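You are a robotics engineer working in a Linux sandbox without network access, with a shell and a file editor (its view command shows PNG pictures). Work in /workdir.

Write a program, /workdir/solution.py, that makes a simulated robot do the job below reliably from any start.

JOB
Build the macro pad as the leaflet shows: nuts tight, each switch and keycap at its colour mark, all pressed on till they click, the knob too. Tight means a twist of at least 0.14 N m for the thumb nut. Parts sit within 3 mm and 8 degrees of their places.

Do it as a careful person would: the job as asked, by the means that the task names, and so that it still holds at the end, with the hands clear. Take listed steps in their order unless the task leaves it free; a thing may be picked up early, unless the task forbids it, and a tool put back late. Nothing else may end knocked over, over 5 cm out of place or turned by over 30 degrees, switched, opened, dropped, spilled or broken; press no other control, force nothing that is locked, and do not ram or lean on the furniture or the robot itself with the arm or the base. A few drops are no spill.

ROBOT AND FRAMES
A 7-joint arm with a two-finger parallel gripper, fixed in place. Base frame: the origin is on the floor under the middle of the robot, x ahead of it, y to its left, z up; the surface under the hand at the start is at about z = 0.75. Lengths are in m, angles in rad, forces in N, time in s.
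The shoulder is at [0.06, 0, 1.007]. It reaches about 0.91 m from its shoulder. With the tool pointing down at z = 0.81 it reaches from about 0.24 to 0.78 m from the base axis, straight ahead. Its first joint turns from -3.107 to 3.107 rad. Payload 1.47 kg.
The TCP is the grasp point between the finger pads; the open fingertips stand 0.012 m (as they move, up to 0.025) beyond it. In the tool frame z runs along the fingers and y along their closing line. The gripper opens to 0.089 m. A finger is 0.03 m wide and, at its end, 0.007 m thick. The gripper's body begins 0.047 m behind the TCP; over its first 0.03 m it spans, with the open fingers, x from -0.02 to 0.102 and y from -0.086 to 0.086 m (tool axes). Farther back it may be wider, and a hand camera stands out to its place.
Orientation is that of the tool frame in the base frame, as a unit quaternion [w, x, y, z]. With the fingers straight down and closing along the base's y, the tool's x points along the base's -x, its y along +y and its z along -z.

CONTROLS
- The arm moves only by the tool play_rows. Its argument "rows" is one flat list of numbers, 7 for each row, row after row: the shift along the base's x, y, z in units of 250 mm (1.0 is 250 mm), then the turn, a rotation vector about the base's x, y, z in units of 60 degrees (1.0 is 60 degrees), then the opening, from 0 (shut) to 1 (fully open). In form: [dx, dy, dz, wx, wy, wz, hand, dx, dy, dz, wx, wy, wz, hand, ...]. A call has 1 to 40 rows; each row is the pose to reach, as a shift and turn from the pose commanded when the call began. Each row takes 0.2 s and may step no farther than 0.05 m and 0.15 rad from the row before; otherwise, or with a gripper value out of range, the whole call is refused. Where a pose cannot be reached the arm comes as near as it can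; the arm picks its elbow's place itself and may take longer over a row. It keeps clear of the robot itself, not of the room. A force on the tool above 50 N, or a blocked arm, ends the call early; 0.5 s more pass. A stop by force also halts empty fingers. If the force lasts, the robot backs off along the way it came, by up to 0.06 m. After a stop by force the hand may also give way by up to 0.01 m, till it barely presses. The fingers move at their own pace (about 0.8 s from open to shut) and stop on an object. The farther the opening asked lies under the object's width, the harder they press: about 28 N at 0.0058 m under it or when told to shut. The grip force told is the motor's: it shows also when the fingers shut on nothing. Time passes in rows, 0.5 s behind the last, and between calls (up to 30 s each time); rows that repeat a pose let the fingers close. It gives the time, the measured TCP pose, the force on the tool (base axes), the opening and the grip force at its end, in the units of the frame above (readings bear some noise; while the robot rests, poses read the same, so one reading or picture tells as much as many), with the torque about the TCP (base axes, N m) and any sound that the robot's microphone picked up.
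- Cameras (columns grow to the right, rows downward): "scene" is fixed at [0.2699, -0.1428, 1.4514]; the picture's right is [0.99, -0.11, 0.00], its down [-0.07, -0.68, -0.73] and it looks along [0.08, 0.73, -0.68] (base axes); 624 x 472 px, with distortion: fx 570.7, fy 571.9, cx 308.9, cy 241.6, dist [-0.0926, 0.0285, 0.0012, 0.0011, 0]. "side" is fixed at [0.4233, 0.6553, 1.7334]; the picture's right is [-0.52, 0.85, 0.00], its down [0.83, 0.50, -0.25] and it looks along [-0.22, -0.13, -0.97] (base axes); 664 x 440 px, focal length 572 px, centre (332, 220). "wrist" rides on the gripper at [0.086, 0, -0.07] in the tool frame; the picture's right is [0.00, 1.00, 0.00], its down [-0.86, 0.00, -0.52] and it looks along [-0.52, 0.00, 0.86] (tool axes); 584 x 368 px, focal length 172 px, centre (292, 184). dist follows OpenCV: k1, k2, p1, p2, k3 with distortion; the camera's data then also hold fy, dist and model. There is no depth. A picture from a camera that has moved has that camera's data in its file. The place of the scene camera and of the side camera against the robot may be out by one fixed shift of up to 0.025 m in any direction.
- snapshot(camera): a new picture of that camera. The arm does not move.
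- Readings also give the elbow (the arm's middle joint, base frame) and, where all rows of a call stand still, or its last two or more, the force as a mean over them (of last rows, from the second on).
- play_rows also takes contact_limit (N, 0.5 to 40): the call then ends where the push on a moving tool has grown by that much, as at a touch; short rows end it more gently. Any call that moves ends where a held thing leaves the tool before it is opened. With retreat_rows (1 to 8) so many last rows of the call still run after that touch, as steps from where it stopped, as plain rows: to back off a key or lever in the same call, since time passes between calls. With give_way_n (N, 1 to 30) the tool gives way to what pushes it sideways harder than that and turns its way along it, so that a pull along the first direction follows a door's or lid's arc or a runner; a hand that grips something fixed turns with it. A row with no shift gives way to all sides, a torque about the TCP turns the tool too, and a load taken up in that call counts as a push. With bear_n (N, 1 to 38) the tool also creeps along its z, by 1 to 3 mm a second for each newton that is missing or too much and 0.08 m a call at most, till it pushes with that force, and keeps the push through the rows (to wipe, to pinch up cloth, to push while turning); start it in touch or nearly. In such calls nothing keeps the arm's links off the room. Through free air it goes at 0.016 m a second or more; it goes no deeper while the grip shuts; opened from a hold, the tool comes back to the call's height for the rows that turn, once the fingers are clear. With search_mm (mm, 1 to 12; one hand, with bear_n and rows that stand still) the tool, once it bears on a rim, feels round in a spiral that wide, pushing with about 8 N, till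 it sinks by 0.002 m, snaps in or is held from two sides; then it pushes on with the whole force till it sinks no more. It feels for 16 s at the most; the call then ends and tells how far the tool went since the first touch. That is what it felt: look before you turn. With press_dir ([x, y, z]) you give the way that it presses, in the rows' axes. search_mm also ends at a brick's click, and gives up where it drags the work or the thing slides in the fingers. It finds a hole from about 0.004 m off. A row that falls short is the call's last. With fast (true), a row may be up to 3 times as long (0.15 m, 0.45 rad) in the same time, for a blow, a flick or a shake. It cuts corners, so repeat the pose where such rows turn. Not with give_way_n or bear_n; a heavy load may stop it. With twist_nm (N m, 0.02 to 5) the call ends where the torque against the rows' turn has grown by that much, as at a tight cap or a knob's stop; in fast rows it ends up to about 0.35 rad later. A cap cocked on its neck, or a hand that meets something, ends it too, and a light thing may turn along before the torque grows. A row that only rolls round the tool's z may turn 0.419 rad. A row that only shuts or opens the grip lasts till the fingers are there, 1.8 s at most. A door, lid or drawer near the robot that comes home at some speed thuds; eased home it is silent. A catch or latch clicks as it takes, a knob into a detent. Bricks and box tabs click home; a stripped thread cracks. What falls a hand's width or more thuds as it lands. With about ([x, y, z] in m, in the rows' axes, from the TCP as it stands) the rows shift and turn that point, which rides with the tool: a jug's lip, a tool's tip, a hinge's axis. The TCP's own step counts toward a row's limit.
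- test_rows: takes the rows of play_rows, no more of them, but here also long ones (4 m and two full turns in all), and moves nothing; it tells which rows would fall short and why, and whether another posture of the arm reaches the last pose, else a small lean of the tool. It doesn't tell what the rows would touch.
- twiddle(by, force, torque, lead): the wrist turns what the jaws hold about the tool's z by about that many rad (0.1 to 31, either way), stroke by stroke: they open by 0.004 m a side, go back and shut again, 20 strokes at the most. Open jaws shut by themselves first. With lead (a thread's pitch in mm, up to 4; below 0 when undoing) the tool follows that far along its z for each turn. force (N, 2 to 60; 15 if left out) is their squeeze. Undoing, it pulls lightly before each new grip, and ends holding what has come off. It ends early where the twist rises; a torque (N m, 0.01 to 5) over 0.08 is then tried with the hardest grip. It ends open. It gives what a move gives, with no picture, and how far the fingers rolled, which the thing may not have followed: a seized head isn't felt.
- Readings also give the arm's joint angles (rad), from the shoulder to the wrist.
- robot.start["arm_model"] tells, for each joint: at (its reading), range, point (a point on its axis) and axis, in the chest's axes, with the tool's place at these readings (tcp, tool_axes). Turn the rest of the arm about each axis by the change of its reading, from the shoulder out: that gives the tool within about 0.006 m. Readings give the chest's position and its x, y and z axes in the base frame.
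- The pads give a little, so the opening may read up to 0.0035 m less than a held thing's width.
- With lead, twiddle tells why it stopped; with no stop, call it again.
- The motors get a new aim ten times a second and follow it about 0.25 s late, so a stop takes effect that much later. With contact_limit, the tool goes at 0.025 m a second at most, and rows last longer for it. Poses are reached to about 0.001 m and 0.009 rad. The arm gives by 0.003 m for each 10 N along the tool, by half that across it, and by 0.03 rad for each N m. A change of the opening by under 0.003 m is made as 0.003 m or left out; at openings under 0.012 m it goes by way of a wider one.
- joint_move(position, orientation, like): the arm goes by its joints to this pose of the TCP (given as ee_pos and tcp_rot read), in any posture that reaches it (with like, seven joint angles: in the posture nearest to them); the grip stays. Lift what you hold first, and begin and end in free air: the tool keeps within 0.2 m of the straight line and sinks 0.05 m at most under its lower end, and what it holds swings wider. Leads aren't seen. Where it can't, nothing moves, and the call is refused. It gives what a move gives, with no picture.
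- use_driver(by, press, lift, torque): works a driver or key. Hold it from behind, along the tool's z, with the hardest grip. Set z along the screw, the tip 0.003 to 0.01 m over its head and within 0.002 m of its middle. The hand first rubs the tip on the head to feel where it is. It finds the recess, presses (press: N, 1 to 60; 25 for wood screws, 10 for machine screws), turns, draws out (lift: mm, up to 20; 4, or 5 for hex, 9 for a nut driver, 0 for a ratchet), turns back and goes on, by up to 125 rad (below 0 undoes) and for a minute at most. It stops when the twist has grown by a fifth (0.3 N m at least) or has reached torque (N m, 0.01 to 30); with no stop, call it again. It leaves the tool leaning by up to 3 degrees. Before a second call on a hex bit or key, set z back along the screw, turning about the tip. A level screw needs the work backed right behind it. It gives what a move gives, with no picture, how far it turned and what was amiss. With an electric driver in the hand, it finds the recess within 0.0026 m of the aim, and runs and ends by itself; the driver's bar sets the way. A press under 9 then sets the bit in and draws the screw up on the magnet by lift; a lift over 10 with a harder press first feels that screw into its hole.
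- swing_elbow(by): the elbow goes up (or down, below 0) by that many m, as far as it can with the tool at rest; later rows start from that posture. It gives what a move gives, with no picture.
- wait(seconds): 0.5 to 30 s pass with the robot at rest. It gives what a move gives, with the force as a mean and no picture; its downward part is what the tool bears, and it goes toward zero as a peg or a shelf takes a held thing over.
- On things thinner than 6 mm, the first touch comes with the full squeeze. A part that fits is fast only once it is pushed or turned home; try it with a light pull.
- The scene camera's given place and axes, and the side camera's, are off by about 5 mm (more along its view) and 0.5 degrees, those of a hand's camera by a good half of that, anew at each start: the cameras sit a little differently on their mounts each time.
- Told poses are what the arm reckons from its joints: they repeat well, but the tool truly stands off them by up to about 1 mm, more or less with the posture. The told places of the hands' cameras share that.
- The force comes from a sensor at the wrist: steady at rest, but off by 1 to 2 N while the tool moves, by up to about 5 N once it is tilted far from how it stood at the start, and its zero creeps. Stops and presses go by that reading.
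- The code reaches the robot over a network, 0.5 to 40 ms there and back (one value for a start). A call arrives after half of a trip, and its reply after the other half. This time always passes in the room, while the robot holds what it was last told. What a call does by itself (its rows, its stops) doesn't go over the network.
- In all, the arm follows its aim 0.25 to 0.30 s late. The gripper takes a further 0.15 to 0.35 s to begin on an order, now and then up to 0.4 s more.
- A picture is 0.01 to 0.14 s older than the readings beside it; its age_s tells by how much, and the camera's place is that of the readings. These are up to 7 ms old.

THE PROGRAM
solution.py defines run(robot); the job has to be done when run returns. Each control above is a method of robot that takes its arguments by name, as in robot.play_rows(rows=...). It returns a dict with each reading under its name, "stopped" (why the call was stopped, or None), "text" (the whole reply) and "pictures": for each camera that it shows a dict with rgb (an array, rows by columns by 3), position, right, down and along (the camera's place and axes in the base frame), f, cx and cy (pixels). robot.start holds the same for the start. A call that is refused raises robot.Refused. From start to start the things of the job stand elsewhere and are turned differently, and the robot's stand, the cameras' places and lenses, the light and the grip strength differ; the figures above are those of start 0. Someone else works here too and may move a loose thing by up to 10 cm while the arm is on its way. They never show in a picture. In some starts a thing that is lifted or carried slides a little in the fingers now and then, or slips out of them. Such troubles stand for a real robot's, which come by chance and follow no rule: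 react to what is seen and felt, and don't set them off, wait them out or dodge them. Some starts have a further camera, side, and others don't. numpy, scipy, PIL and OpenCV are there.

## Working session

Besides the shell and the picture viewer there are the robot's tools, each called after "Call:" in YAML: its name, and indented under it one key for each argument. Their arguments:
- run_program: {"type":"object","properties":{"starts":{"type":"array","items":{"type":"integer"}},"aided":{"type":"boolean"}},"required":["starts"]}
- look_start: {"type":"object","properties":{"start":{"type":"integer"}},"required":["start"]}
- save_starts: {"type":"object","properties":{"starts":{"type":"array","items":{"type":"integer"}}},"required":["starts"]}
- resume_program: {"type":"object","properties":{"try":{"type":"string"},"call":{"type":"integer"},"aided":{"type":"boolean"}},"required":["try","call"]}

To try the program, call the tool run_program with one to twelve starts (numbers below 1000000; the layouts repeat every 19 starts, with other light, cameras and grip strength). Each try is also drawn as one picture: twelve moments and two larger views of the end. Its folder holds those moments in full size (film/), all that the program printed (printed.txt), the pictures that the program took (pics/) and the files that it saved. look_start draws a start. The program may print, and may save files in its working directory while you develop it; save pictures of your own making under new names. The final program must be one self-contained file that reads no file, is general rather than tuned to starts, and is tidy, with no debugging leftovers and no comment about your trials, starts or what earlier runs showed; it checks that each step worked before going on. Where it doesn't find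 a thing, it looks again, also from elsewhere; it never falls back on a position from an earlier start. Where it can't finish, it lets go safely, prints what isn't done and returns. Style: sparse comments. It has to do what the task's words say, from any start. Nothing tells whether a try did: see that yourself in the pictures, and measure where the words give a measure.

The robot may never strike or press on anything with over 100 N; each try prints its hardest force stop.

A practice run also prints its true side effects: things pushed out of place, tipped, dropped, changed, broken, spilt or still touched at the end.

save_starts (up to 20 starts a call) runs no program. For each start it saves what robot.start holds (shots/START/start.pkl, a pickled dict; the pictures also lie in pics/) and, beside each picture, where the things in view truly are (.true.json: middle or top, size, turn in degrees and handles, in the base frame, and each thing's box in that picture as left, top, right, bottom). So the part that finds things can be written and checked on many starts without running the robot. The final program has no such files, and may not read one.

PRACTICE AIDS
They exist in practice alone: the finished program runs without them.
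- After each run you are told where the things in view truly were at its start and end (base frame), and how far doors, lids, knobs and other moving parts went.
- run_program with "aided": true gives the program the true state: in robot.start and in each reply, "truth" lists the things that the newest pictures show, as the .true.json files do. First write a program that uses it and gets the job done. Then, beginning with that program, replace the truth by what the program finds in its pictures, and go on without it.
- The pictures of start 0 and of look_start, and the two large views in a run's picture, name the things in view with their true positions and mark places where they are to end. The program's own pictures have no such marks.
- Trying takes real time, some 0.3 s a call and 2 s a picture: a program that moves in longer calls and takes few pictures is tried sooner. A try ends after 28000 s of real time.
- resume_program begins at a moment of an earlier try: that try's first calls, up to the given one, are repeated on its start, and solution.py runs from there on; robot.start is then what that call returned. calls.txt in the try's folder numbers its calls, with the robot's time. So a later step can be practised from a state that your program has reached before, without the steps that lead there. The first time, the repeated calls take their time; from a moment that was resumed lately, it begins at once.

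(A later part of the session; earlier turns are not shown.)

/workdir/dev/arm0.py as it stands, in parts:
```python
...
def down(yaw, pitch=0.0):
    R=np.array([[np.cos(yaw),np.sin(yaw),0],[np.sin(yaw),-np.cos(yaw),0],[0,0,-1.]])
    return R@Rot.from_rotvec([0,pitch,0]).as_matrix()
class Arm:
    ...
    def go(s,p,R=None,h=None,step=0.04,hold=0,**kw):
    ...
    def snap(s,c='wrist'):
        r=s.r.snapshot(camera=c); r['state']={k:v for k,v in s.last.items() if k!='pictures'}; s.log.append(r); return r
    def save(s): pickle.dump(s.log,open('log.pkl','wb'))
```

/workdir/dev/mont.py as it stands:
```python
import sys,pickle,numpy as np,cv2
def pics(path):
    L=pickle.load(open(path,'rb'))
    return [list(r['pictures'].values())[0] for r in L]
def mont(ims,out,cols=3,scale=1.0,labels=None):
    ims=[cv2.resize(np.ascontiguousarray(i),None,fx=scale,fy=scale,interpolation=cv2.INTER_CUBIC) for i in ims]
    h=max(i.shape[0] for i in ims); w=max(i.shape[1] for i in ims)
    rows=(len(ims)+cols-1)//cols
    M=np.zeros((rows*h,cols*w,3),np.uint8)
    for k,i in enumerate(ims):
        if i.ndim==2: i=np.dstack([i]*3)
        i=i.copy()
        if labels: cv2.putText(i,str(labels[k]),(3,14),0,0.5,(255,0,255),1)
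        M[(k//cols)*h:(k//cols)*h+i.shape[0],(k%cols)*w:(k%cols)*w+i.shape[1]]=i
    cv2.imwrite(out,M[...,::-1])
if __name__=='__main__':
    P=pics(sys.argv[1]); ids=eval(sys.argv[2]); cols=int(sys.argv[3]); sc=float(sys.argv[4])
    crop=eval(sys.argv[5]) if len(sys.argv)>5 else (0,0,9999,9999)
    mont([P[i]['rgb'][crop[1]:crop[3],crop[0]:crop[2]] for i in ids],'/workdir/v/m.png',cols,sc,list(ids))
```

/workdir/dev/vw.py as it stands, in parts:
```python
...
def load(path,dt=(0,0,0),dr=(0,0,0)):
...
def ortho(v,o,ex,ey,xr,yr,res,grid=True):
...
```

View /workdir/v/m.png

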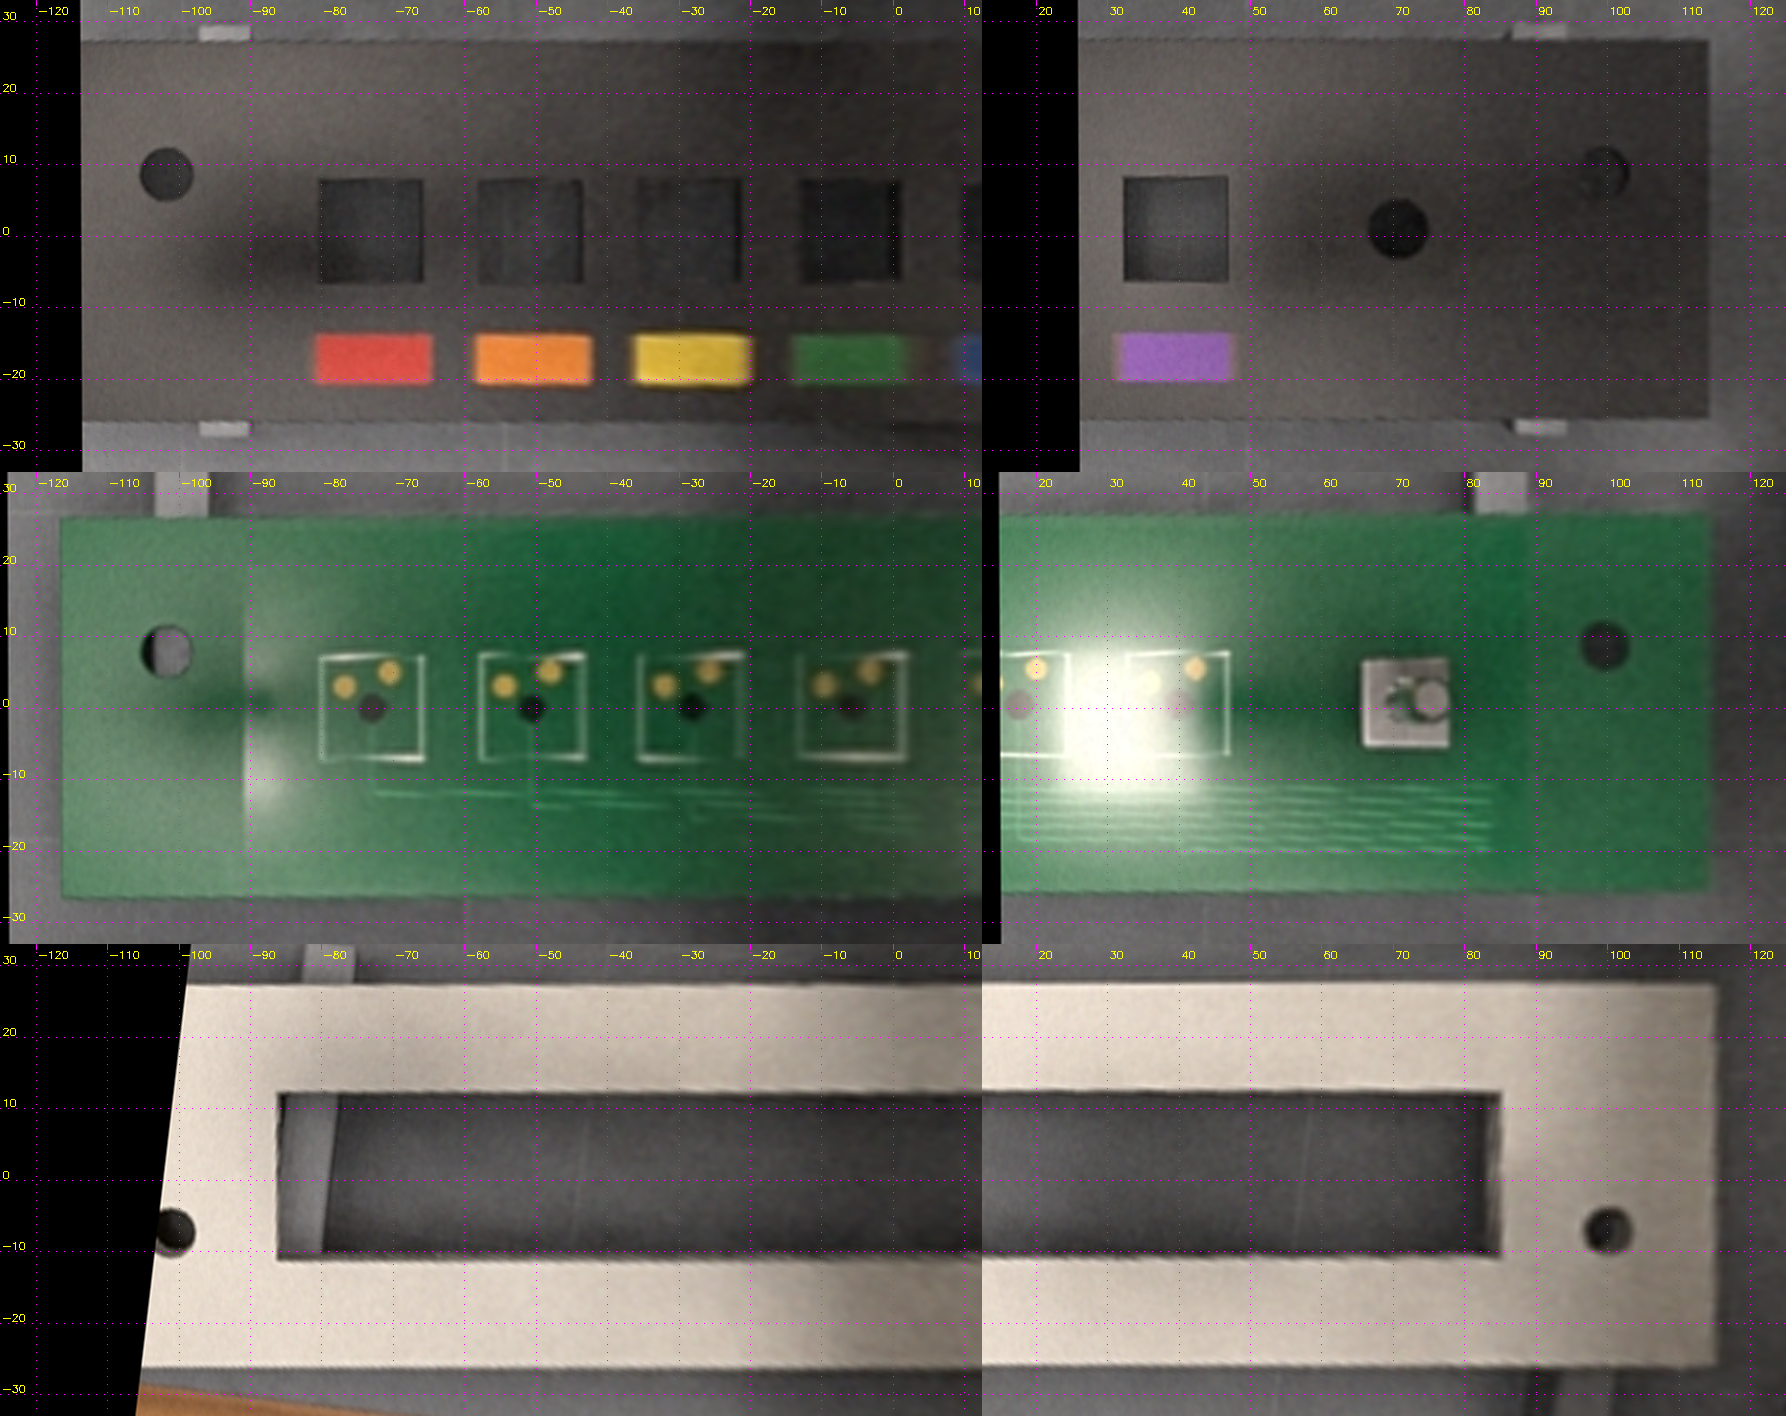

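```bash
cd /workdir; cat > solution.py <<'EOF'
import sys; sys.path.insert(0,'/workdir/dev')
from arm0 import *
def run(robot):
    sys.stdout=open('out.txt','w')
    a=Arm(robot)
    u=np.array([.7071,-.7071,0]); v=np.array([.7071,.7071,0])
    c=np.array([0.215,0.569,0])
    def at(x,y,z): return c+u*x+v*y+[0,0,z]
    a.go(at(0.25,-0.02,0.95),down(np.radians(135)))
    T=[(0.226,-0.074,0),(0.248,-0.026,0),(0.451,0.069,0),(0.53,0.0,0),(0.145,0.095,0.014),(0.345,0.095,0.014),(0.078,0.07,0.012)]
    for x,y,dz in T:
        for yaw,pit,d,z in [(135,0,0.0,0.795),(135,-0.55,0.03,0.797),(135,-0.55,0.065,0.797),(170,-0.55,0.05,0.797)]:
            R=down(np.radians(yaw),pit)
            fwd=np.array([np.cos(np.radians(yaw)),np.sin(np.radians(yaw)),0])
            off=R@[0.086,0,-0.07]; off[2]=0
            p=at(x,y,z+dz)+fwd*d-off
            a.go(np.r_[a.p[:2],0.84]); a.go(np.r_[p[:2],0.84],R); a.go(p,R); robot.wait(seconds=0.7); a.last=robot.wait(seconds=0.5); a.snap()
    a.go(np.r_[a.p[:2],0.86]); a.go(at(0.25,0,0.86),down(np.radians(135)))
    for k in range(3):
        for d in (0.0002,0.0002,0.0002,0.0004,0.0004,-0.0002,-0.0002,-0.0004,-0.0004,-0.001):
            e=np.zeros(3); e[k]=d; p0=np.array(a.last['ee_pos']); a.quiet=True; a.go(a.p+e); print(k,d*1000,np.round((a.last['ee_pos']-p0)*1000,1),np.round((a.last['ee_pos']-a.p)*1000,1))
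    a.save()
EOF
```

```text
(no output)
```

Call:
run_program:
  starts: [12]

```text
start 12: the program ran to its end; ended at 197 s after 201 calls; force stops 0; side effects: none; picture: runs/005_start12/film.png
truly, at the start (base frame, m): circuit board middle [0.269, 0.615, 0.773], turned -45.0 degrees; spacer frame middle [0.15, 0.52, 0.766], turned 142.0 degrees; switch plate middle [0.215, 0.569, 0.765], turned -45.0 degrees; thumb nut middle [0.583, 0.299, 0.761], turned 148.0 degrees; thumb nut middle [0.677, 0.298, 0.76], turned 150.0 degrees; red key switch middle [0.428, 0.32, 0.764], turned -132.0 degrees; orange key switch middle [0.336, 0.442, 0.764], turned -45.0 degrees; yellow key switch middle [0.513, 0.265, 0.764], turned -45.0 degrees; green key switch middle [0.373, 0.456, 0.764], turned 52.0 degrees; blue key switch middle [0.501, 0.298, 0.764], turned 65.0 degrees; purple key switch middle [0.372, 0.375, 0.764], turned 125.0 degrees; red keycap middle [0.322, 0.357, 0.761], turned -45.0 degrees; orange keycap middle [0.438, 0.241, 0.761], turned 100.0 degrees; yellow keycap middle [0.302, 0.302, 0.761], turned 3.0 degrees; green keycap middle [0.481, 0.218, 0.761], turned -139.0 degrees; blue keycap middle [0.243, 0.396, 0.761], turned 168.0 degrees
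truly, at the end (base frame, m): circuit board middle [0.269, 0.615, 0.773], turned -45.0 degrees; spacer frame middle [0.15, 0.52, 0.766], turned 142.0 degrees; switch plate middle [0.215, 0.569, 0.765], turned -45.0 degrees; thumb nut middle [0.558, 0.228, 0.761], turned 147.0 degrees; thumb nut middle [0.677, 0.298, 0.76], turned 150.0 degrees; red key switch middle [0.428, 0.32, 0.764], turned -132.0 degrees; orange key switch middle [0.336, 0.442, 0.764], turned -45.0 degrees; yellow key switch middle [0.513, 0.265, 0.764], turned -45.0 degrees; green key switch middle [0.373, 0.456, 0.764], turned 52.0 degrees; blue key switch middle [0.501, 0.298, 0.764], turned 65.0 degrees; purple key switch middle [0.372, 0.375, 0.764], turned 125.0 degrees; red keycap middle [0.322, 0.357, 0.761], turned -45.0 degrees; orange keycap middle [0.438, 0.241, 0.761], turned 100.0 degrees; yellow keycap middle [0.302, 0.302, 0.761], turned 3.0 degrees; green keycap middle [0.481, 0.218, 0.761], turned -139.0 degrees; blue keycap middle [0.243, 0.396, 0.761], turned 168.0 degrees
```

```bash
cd /workdir; tail -30 runs/005_start12/out.txt | paste - - ; grep -c stopped runs/005_start12/out.txt; python3 - <<'EOF'
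import sys; sys.path.insert(0,'/workdir/dev')
from vw import *; from mont import mont
V=load('runs/005_start12/log.pkl',(0.1,-1.83,0.0),(0.05,0.28,-0.02))
u=np.array([.7071,-.7071,0]); v=np.array([.7071,.7071,0]); c=np.array([0.215,0.569,0])
T=[(0.226,-0.074,0),(0.248,-0.026,0),(0.451,0.069,0),(0.53,0.0,0),(0.145,0.1,0.014),(0.345,0.1,0.014),(0.078,0.07,0.012)]
ims=[]
for k in range(4):
  for i,(x,y,dz) in enumerate(T):
    w=V[4*i+k]; o=c+u*x+v*y+[0,0,0.762+dz]
    d=o-w['c']; d/=np.linalg.norm(d); ex=w['R'][:,0]; ex=ex-d*(ex@d); ex/=np.linalg.norm(ex); ey=np.cross(ex,d)
    if k: ex,ey=-ex,-ey
    ims.append(ortho(w,o,ex,ey,(-.019,.019),(-.019,.019),0.00014,False))
mont(ims,'v/m.png',7)
for w in V[::5]: print(w['R'].T@(np.array(w['state']['ee_pos'])-w['c'])*1000)
EOF
```

```text
0 0.2 [-0.1  0.1  0. ] [0.  0.2 0.3]	0 0.2 [0. 0. 0.] [-0.2  0.2  0.3]
0 0.2 [0.9 0.2 0. ] [0.5 0.4 0.3]	0 0.4 [0.  0.1 0. ] [0.1 0.5 0.3]
0 0.4 [0.  0.  0.1] [-0.3  0.5  0.4]	0 -0.2 [ 0.   0.  -0.1] [-0.1  0.5  0.3]
0 -0.2 [0.  0.  0.1] [0.1 0.5 0.4]	0 -0.4 [0. 0. 0.] [0.5 0.5 0.4]
0 -0.4 [-0.9 -0.5 -0.1] [ 0.  -0.   0.3]	0 -1.0 [-1.2 -0.1  0.1] [-0.2 -0.1  0.4]
1 0.2 [0. 0. 0.] [-0.2 -0.3  0.4]	1 0.2 [0. 0. 0.] [-0.2 -0.5  0.4]
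1 0.2 [ 0.8  1.1 -0.1] [0.6 0.4 0.3]	1 0.4 [0.  0.  0.1] [ 0.6 -0.   0.4]
1 0.4 [0. 0. 0.] [ 0.6 -0.4  0.4]	1 -0.2 [0. 0. 0.] [ 0.6 -0.2  0.4]
1 -0.2 [0. 0. 0.] [ 0.6 -0.   0.4]	1 -0.4 [0. 0. 0.] [0.6 0.4 0.4]
1 -0.4 [-0.6 -1.3 -0.1] [ 0.  -0.5  0.3]	1 -1.0 [ 0.8 -0.1  0.1] [0.8 0.4 0.4]
2 0.2 [0.  0.  0.1] [0.8 0.4 0.3]	2 0.2 [0. 0. 0.] [0.8 0.4 0.1]
2 0.2 [0. 0. 0.] [ 0.8  0.4 -0.1]	2 0.4 [-1.1 -0.4  1.1] [-0.3 -0.   0.6]
2 0.4 [ 0.   0.  -0.2] [-0.3 -0.   0. ]	2 -0.2 [0.1 0.  0.1] [-0.2 -0.   0.3]
2 -0.2 [-0.1  0.   0. ] [-0.3 -0.   0.5]	2 -0.4 [0. 0. 0.] [-0.3 -0.   0.9]
2 -0.4 [ 0.   0.1 -1.2] [-0.3  0.1  0.1]	2 -1.0 [ 1.   0.4 -1.1] [0.7 0.5 0. ]
0
[  0.825  38.496 104.061]
[  1.211  38.277 104.543]
[  0.754  38.468 104.389]
[  1.112  38.367 104.314]
[  0.781  38.189 103.893]
[  1.151  38.299 104.094]
```

View /workdir/v/m.png

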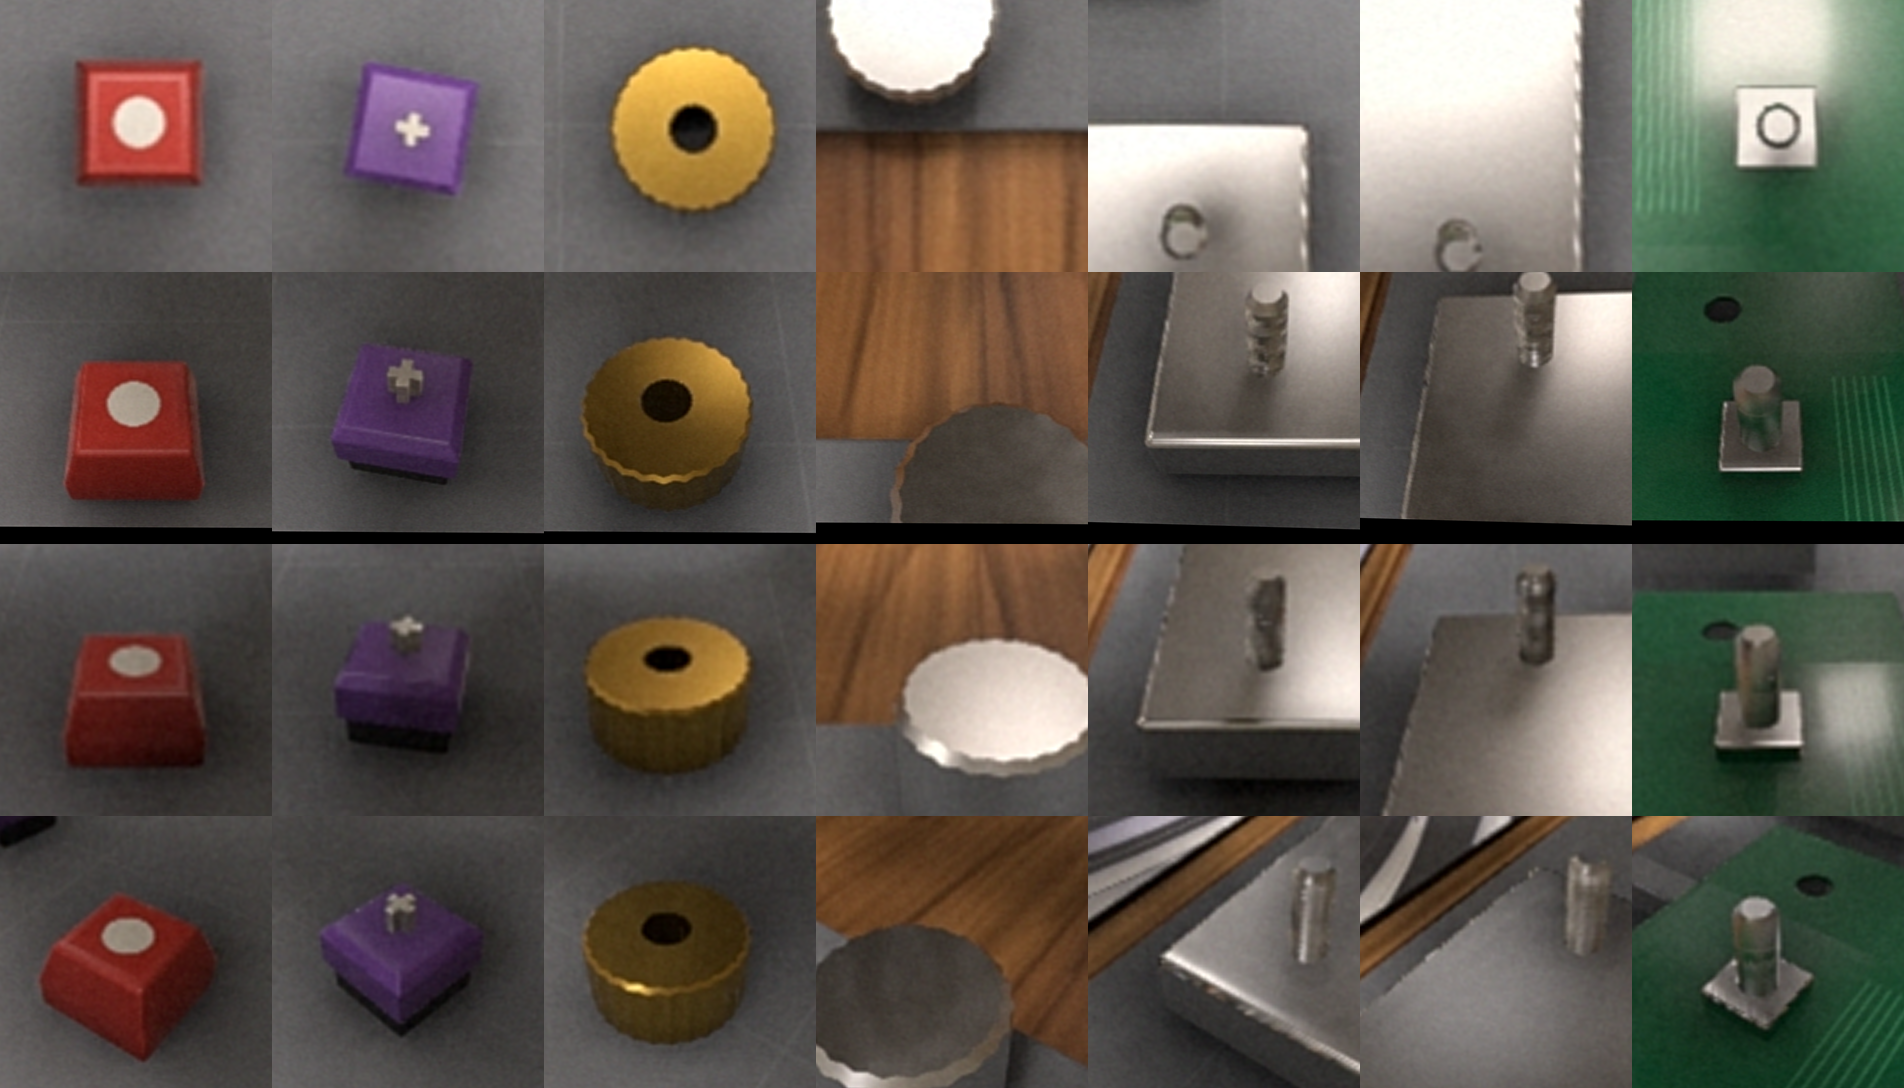

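```bash
cd /workdir; python3 - <<'EOF'
import sys; sys.path.insert(0,'/workdir/dev')
from vw import *; from mont import mont
V=load('runs/004_start12/log.pkl')
ims=[]
for i in [26,28,30,32,33,35]:
    im=V[i]['im'][195:335,150:434].astype(float)/255
    ims.append((im**0.55*255).astype(np.uint8))
mont(ims,'v/m.png',2,3.0)
EOF
```

```text
(no output)
```

View /workdir/v/m.png

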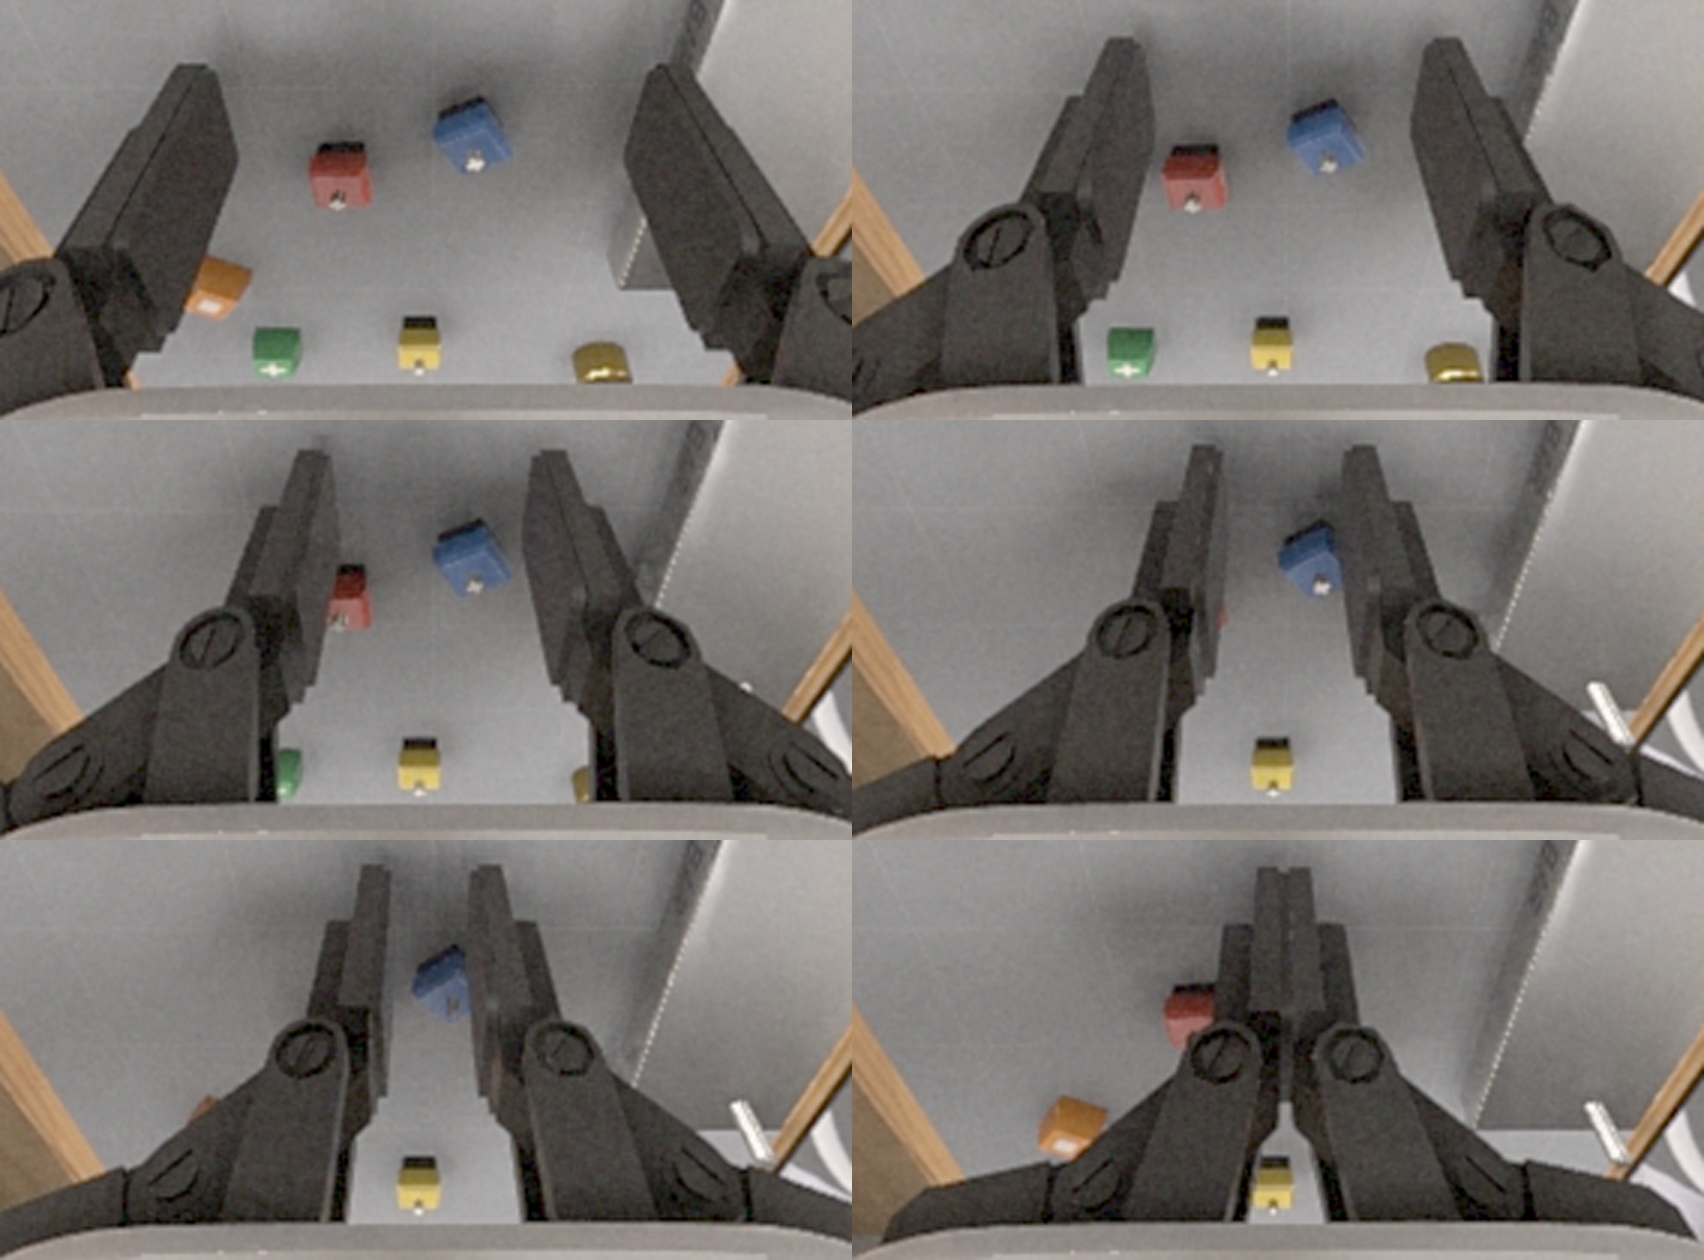

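```bash
cd /workdir; python3 - <<'EOF'
import sys; sys.path.insert(0,'/workdir/dev')
from vw import *; from mont import mont
V=load('runs/003_start12/log.pkl',(0.1,-1.83,0.0),(0.05,0.28,-0.02))
u=np.array([.7071,-.7071,0]); v=np.array([.7071,.7071,0]); o=(0.215,0.569,0.756)
A=[ortho(V[i],o,u,v,(-.2,.62),(-.17,.25),0.0005,False) for i in (2,1,0)]
M=A[0]; M[:,660:]=A[1][:,660:]; M[:,950:]=A[2][:,950:]
for x in range(-20,62,5):
    c=int((x/100+.2)/.0005); M[::6,c]=(255,0,255); cv2.putText(M,str(x*10),(c+2,14),0,0.4,(255,255,0))
for y in range(-15,25,5):
    c=int((.25-y/100)/.0005); M[c,::6]=(255,0,255); cv2.putText(M,str(y*10),(2,c-2),0,0.4,(255,255,0))
mont([M],'v/m.png',1)
EOF
```

```text
(no output)
```

View /workdir/v/m.png

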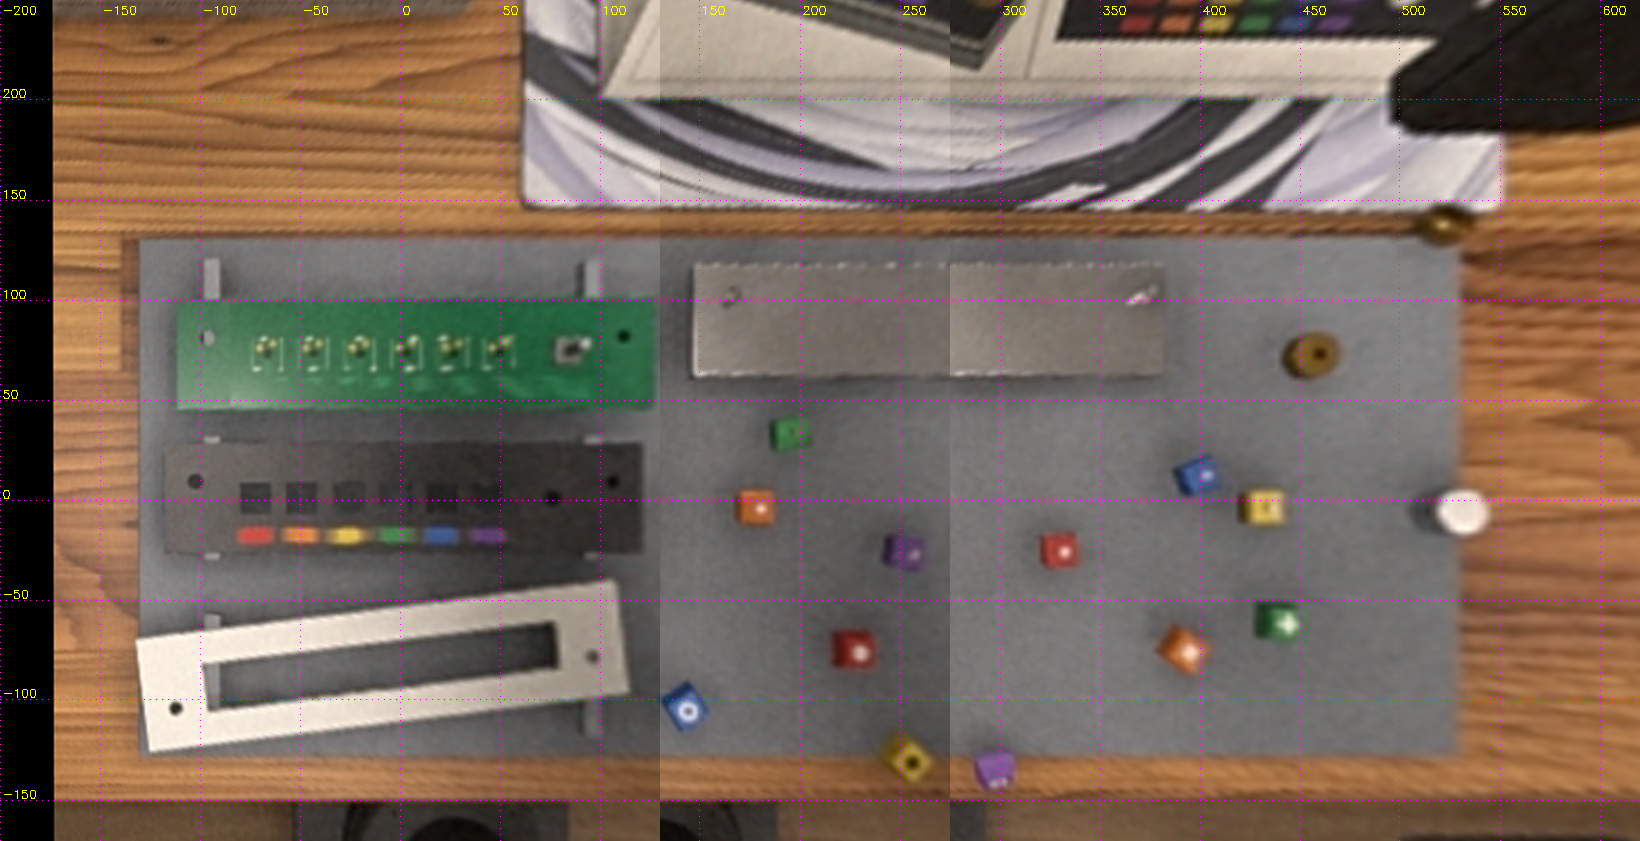

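```bash
cd /workdir; mkdir -p src; cat > src/a_geom.py <<'EOF'
"""Builds the macro pad: three layers on the base, two nuts, six switches, six keycaps, the knob."""
import cv2
import numpy as np
from scipy.optimize import least_squares
from scipy.spatial.transform import Rotation

MM = 0.001
EX, EY, UP = np.eye(3)


# ---------------------------------------------------------------- geometry

def turn(vector):
    return Rotation.from_rotvec(vector).as_matrix()


def rotvec(R):
    return Rotation.from_matrix(R).as_rotvec()


def unit(v):
    return v / np.maximum(np.linalg.norm(v, axis=-1, keepdims=True), 1e-12)


def wrap(angle, period=2 * np.pi):
    return (angle + period / 2) % period - period / 2


def heading(v):
    return float(np.arctan2(v[1], v[0]))


def level(angle):
    return np.array([np.cos(angle), np.sin(angle), 0.0])


def swing(a, b):
    """The least turn that takes direction a to direction b."""
    axis = np.cross(a, b)
    return turn(unit(axis) * np.arctan2(np.linalg.norm(axis), a @ b))


def pointing_down(yaw, pitch=0.0):
    return turn(UP * yaw) @ np.diag([1.0, -1.0, -1.0]) @ turn(EY * pitch)


class Pose:
    def __init__(self, R, p):
        self.R, self.p = np.array(R, float), np.array(p, float)

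    @staticmethod
    def flat(x, y, z, yaw):
        return Pose(turn(UP * yaw), (x, y, z))

    def __matmul__(self, other):
        return Pose(self.R @ other.R, self.at(other.p))

    def inverse(self):
        return Pose(self.R.T, -self.R.T @ self.p)

    def at(self, points):
        return np.asarray(points) @ self.R.T + self.p

    def local(self, points):
        return (np.asarray(points) - self.p) @ self.R

    def shifted(self, by):
        return Pose(self.R, self.p + by)

    @property
    def yaw(self):
        return heading(self.R[:, 0])

    @property
    def tilt(self):
        return float(np.arccos(np.clip(self.R[2, 2], -1, 1)))


EOF
cat > src/b_view.py <<'EOF'
# ---------------------------------------------------------------- pictures

CAMERA_IN_TOOL = Pose([[0, -0.8556, -0.5176], [1, 0, 0], [0, -0.5176, 0.8556]], (0.0863, 0, -0.0691))
FINGER_HALF, FINGER_THICK = 15 * MM, 7 * MM


def tip_depth(opening):
    """How far the fingertips stand beyond the TCP; they swing on an arc."""
    return float(np.sqrt(0.053 ** 2 - (opening / 2 - 0.0095) ** 2) - 0.0277)


def box_corners(xs, ys, zs):
    return np.array([(x, y, z) for x in xs for y in ys for z in zs], float)


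def lookup(image, uv):
    flat = np.ascontiguousarray(uv, np.float32).reshape(-1, 2)
    n = len(flat)
    grid = np.zeros((-(-n // 512) * 512, 2), np.float32)
    grid[:n] = flat
    out = cv2.remap(image, grid.reshape(-1, 512, 2), None, cv2.INTER_LINEAR)
    return out.reshape(len(grid), -1)[:n].reshape(uv.shape[:-1] + image.shape[2:])


class View:
    """A picture with its camera. `free` marks the pixels that the gripper doesn't hide."""

    def __init__(self, picture, opening=None):
        self.raw = np.asarray(picture["rgb"], np.float32)
        u, _, vt = np.linalg.svd(np.array([picture["right"], picture["down"], picture["along"]], float).T)
        self.told = self.camera = Pose(u @ vt, picture["position"])
        self.tool = self.told @ CAMERA_IN_TOOL.inverse()
        self.f = np.array([picture["f"], picture.get("fy", picture["f"])])
        self.centre = np.array([picture["cx"], picture["cy"]]) - 0.5
        self.k = np.asarray(picture.get("dist", [0, 0]), float)[:2]
        self.opening = opening
        self.rgb = self.raw
        self.free = np.ones(self.raw.shape[:2], np.float32)
        self.free[:2] = self.free[-2:] = self.free[:, :2] = self.free[:, -2:] = 0
        self.cache = {}

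    def project(self, points):
        d = self.camera.local(points)
        xy = d[..., :2] / np.maximum(d[..., 2:], 1e-3)
        if self.k.any():
            r2 = np.minimum((xy ** 2).sum(-1, keepdims=True), 1.5)
            xy = xy * (1 + self.k[0] * r2 + self.k[1] * r2 ** 2)
        return np.where(d[..., 2:] > 0.01, xy * self.f + self.centre, -999.0)

    def rays(self, uv):
        xy = (np.asarray(uv) - self.centre) / self.f
        return unit(np.concatenate([xy, np.ones_like(xy[..., :1])], -1) @ self.camera.R.T)

    def on_plane(self, uv, z):
        d = self.rays(uv)
        return self.camera.p + d * ((z - self.camera.p[2]) / d[..., 2:])

    def hide(self, points, margin=2):
        uv = self.project(points)
        hull = cv2.convexHull(np.round(uv[uv[:, 0] != -999]).astype(np.int32))
        if hull is not None:
            cv2.fillConvexPoly(self.free, hull, 0)
            if margin:
                cv2.polylines(self.free, [hull], True, 0, 2 * margin + 1)

    def hide_gripper(self, margin=3):
        half, tip = self.opening / 2, tip_depth(self.opening)
        self.free[318:] = 0
        for s in (-1, 1):
            pad = box_corners((-0.015, 0.015), (s * half, s * (half + 0.007)), (tip - 0.04, tip))
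            heel = box_corners((-0.013, 0.013), (s * half, s * (half + 0.013)), (tip - 0.055, tip - 0.017))
            link = np.r_[box_corners((-0.017, 0.017), (s * (half + 0.002), s * (half + 0.02)), (tip - 0.037,)),
                         box_corners((-0.017, 0.017), (s * 0.012, s * (half * 0.7 + 0.052)), (-0.047,))]
            for solid in (pad, heel, link):
                self.hide(self.tool.at(solid), margin)

    def from_above(self, points):
        uv = self.project(points)
        return lookup(self.rgb, uv), lookup(self.free, uv) > 0.99


def plane_grid(frame, xs, ys, step):
    gx, gy = np.meshgrid(np.arange(xs[0], xs[1], step), np.arange(ys[0], ys[1], step))
    return frame.at(np.dstack([gx, gy, np.zeros_like(gx)]))


def ramp(value, low, high):
    return np.clip((value - low) / (high - low), 0, 1)


def hue_sat(rgb):
    hsv = cv2.cvtColor(np.ascontiguousarray(rgb, np.float32), cv2.COLOR_RGB2HSV)
    return hsv[..., 0], hsv[..., 1], hsv[..., 2]


def bar_kernel(size, length, width, yaw, step, centre=(0, 0)):
    axis = (np.arange(size) - size // 2) * step
    gx, gy = np.meshgrid(axis, axis)
    a, b = gx * np.cos(yaw) + gy * np.sin(yaw), gy * np.cos(yaw) - gx * np.sin(yaw)
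    inside = ramp(length / 2 - abs(a - centre[0]), -step / 2, step / 2) * ramp(width / 2 - abs(b - centre[1]), -step / 2, step / 2)
    return inside.astype(np.float32)


def correlate(image, kernel):
    return cv2.filter2D(np.asarray(image, np.float32), -1, kernel, borderType=cv2.BORDER_CONSTANT)


MAT_SIZE = (0.66, 0.26, 0.006)


def find_mat(views, z):
    """The grey mat on the wooden desk, roughly. Its frame has y pointing away from the robot."""
    step = 0.008
    grid = plane_grid(Pose.flat(0, 0, z, 0), (-1.1, 1.1), (-1.1, 1.1), step)
    grey, wood = np.zeros((2,) + grid.shape[:2], np.float32)
    for view in views:
        rgb, seen = view.from_above(grid)
        hue, sat, value = hue_sat(rgb)
        light = value / np.median(view.rgb.max(2))
        wood += seen * ramp(sat, 0.35, 0.5) * (abs(hue - 26) < 14) * ramp(light, 0.4, 0.8)
        grey += seen * ramp(sat, 0.27, 0.15) * ramp(light, 0.35, 0.55) * ramp(value, 215, 185)
    reach = np.linalg.norm(grid[..., :2], axis=2)
    best = (-np.inf, None)
    for yaw in np.radians(np.arange(0, 180, 2.5)):
        inner = bar_kernel(111, *MAT_SIZE[:2], yaw, step)
        ring = bar_kernel(111, MAT_SIZE[0] + 0.12, MAT_SIZE[1] + 0.04, yaw, step) - inner
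        score = correlate(grey - wood, inner / inner.sum()) + 0.6 * correlate(wood - grey, ring / ring.sum())
        score[(reach < 0.25) | (reach > 0.8)] = -np.inf
        spot = np.unravel_index(score.argmax(), score.shape)
        if score[spot] > best[0]:
            away = np.cross(UP, level(yaw)) @ grid[spot] > 0
            best = (score[spot], Pose.flat(*grid[spot], yaw if away else yaw - np.pi))
    return best[1], float(best[0])


EOF
cat > dev/build.py <<'EOF'
import glob
src=''.join(open(f).read() for f in sorted(glob.glob('/workdir/src/*.py')))
open('/workdir/dev/pad.py','w').write(src.rstrip()+'\n')
EOF
python3 dev/build.py; python3 - <<'EOF'
import sys,pickle,json,time; sys.path.insert(0,'/workdir/dev')
from pad import *
np.set_printoptions(precision=3,suppress=True)
print([round(tip_depth(w/1000)*1000,1) for w in (88.9,75.9,62,52.8,44.9,34.8,26.8,17.2,8.8,0)])
for i in range(19):
    s=pickle.load(open(f'shots/{i}/start.pkl','rb'))
    V={c:View(p,s['opening']) for c,p in s['pictures'].items()}; V['wrist'].hide_gripper()
    T={t['name']:t for t in json.load(open(f'shots/{i}/pics/000_side.true.json'))['things']}
    out=[]
    for cams in (['scene','wrist'],['scene'],['wrist']):
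        m,sc=find_mat([V[c] for c in cams],0.756)
        out.append(f"{m.local(T['switch plate']['centre'])[:2]} {np.degrees(m.yaw):.0f} {sc:.2f}")
    print(i,*out,sep=' | ')
EOF
```

```text
[12.1, 17.0, 20.7, 22.5, 23.7, 24.7, 25.2, 25.3, 25.1, 24.4]
0 | [-0.219  0.006] -45 2.04 | [-0.225 -0.   ] -45 1.06 | [-0.208  0.006] -45 1.02
1 | [-0.277 -0.031] -45 2.15 | [-0.283 -0.037] -45 1.22 | [-0.272 -0.025] -45 1.06
2 | [-0.214  0.006] -45 2.08 | [-0.214  0.006] -45 1.17 | [-0.209  0.001] -45 0.97
3 | [-0.213 -0.024] -47 1.57 | [-0.214 -0.015] -45 1.16 | [-0.209  0.002] -45 0.52
4 | [-0.205  0.006] -45 2.04 | [-0.205  0.006] -45 1.14 | [-0.211 -0.   ] -45 0.90
5 | [-0.206  0.005] -45 1.80 | [-0.206  0.005] -45 1.25 | [-0.494  0.021] -42 0.63
6 | [-0.211  0.006] -45 2.22 | [-0.228  0.001] -45 1.27 | [-0.2    0.006] -45 1.11
7 | [-0.193 -0.005] -45 2.22 | [-0.193 -0.005] -45 1.26 | [-0.193  0.006] -45 1.06
8 | [-0.204 -0.007] -90 2.03 | [-0.204 -0.015] -90 1.13 | [-0.196  0.001] -90 1.08
9 | [-0.197 -0.   ] -45 2.28 | [-0.197 -0.   ] -45 1.23 | [-0.202  0.006] -45 1.10
10 | [-0.199  0.006] -45 1.91 | [-0.199  0.006] -45 1.03 | [-0.211  0.006] -45 0.88
11 | [-0.193  0.012] -45 2.18 | [-0.204  0.012] -45 1.18 | [-0.187  0.006] -45 1.08
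12 | [-0.211 -0.   ] -45 2.12 | [-0.211 -0.   ] -45 1.15 | [-0.211 -0.   ] -45 0.97
13 | [-0.203 -0.001] -45 2.17 | [-0.197 -0.006] -45 1.19 | [-0.197  0.005] -45 1.00
14 | [-0.205  0.013] -45 1.72 | [-0.199  0.018] -45 1.15 | [-0.205  0.001] -45 0.68
15 | [-0.199  0.007] -45 2.02 | [-0.199  0.018] -45 1.29 | [-0.199 -0.004] -45 1.06
16 | [-0.187 -0.003] -45 1.83 | [-0.187 -0.003] -45 1.27 | [-0.198 -0.003] -45 0.56
17 | [-0.194  0.007] -45 2.13 | [-0.182  0.018] -45 1.22 | [-0.199  0.001] -45 1.06
18 | [-0.194  0.013] -45 2.08 | [-0.189  0.019] -45 1.16 | [-0.194  0.002] -45 1.09
```

```bash
cd /workdir; python3 - <<'EOF'
import sys,pickle,json,time; sys.path.insert(0,'/workdir/dev')
from pad import *
from mont import mont
np.set_printoptions(precision=3,suppress=True)
s=pickle.load(open(f'shots/0/start.pkl','rb')); m=s['arm_model']; P=np.array(m['point']); A=np.array(m['axis'])
print(np.linalg.norm(P[3]-P[1]),np.linalg.norm(P[4]-P[3]),P[6]-P[5],np.array(m['tcp'])-P[6])
ims=[]
for i in range(19):
    s=pickle.load(open(f'shots/{i}/start.pkl','rb'))
    V={c:View(p,s['opening']) for c,p in s['pictures'].items()}; V['wrist'].hide_gripper()
    T=json.load(open(f'shots/{i}/pics/000_side.true.json'))['things']
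    mat,sc=find_mat(V.values(),0.756)
    d=lambda p:np.hypot(p[0]-0.06,p[1])
    sm=[(d(t['centre']),t['name']) for t in T if t['size'][0]<0.1]
    print(i,mat.p[:2],'studs',np.array([d(mat.at([0.06+k*0.1015,0.096,0])) for k in(-1,1)]),'layers',np.array([d(t['centre']) for t in T[:3]]),'small %.3f %s'%max(sm),'%.3f'%min(sm)[0])
    if i in (18,9,13,8,0,16):
        rgb,seen=V['side' if i!=13 else 'scene'].from_above(plane_grid(mat,(-.47,.42),(-.2,.3),0.001)); ims.append(rgb[::-1].astype(np.uint8))
mont(ims,'v/m.png',2)
EOF
```

```text
0.2976532378456515 0.3511324678807131 [ 0.023  0.072 -0.097] [ 0.   -0.   -0.15]
0 [0.26  0.524] studs [0.665 0.612] layers [0.786 0.689 0.677] small 0.654 thumb nut 0.373
1 [0.428 0.5  ] studs [0.722 0.713] layers [0.694 0.602 0.69 ] small 0.711 thumb nut 0.504
2 [0.292 0.492] studs [0.648 0.608] layers [0.774 0.567 0.646] small 0.648 thumb nut 0.383
3 [0.228 0.436] studs [0.572 0.524] layers [0.652 0.51  0.569] small 0.518 thumb nut 0.292
4 [0.356 0.428] studs [0.623 0.612] layers [0.649 0.487 0.59 ] small 0.671 thumb nut 0.378
5 [0.428 0.42 ] studs [0.658 0.665] layers [0.661 0.551 0.612] small 0.704 thumb nut 0.426
6 [0.396 0.38 ] studs [0.607 0.616] layers [0.624 0.484 0.567] small 0.663 thumb nut 0.391
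7 [0.348 0.436] studs [0.625 0.611] layers [0.635 0.517 0.59 ] small 0.629 thumb nut 0.413
8 [0.612 0.204] studs [0.693 0.649] layers [0.828 0.627 0.676] small 0.585 orange key switch 0.419
9 [0.284 0.572] studs [0.719 0.664] layers [0.823 0.63  0.716] small 0.664 thumb nut 0.451
10 [0.396 0.452] studs [0.665 0.658] layers [0.738 0.496 0.634] small 0.677 thumb nut 0.434
11 [0.316 0.452] studs [0.623 0.597] layers [0.619 0.546 0.617] small 0.604 thumb nut 0.389
12 [0.356 0.42 ] studs [0.616 0.607] layers [0.65  0.528 0.59 ] small 0.685 thumb nut 0.387
13 [0.324 0.532] studs [0.698 0.659] layers [0.817 0.617 0.686] small 0.665 thumb nut 0.479
14 [0.308 0.388] studs [0.564 0.549] layers [0.659 0.476 0.547] small 0.590 thumb nut 0.368
15 [0.308 0.388] studs [0.564 0.549] layers [0.539 0.476 0.547] small 0.625 thumb nut 0.344
16 [0.22  0.492] studs [0.622 0.562] layers [0.781 0.58  0.63 ] small 0.602 thumb nut 0.358
17 [0.276 0.356] studs [0.52  0.504] layers [0.622 0.438 0.505] small 0.565 thumb nut 0.280
18 [0.348 0.564] studs [0.737 0.699] layers [0.824 0.656 0.721] small 0.752 thumb nut 0.516
```

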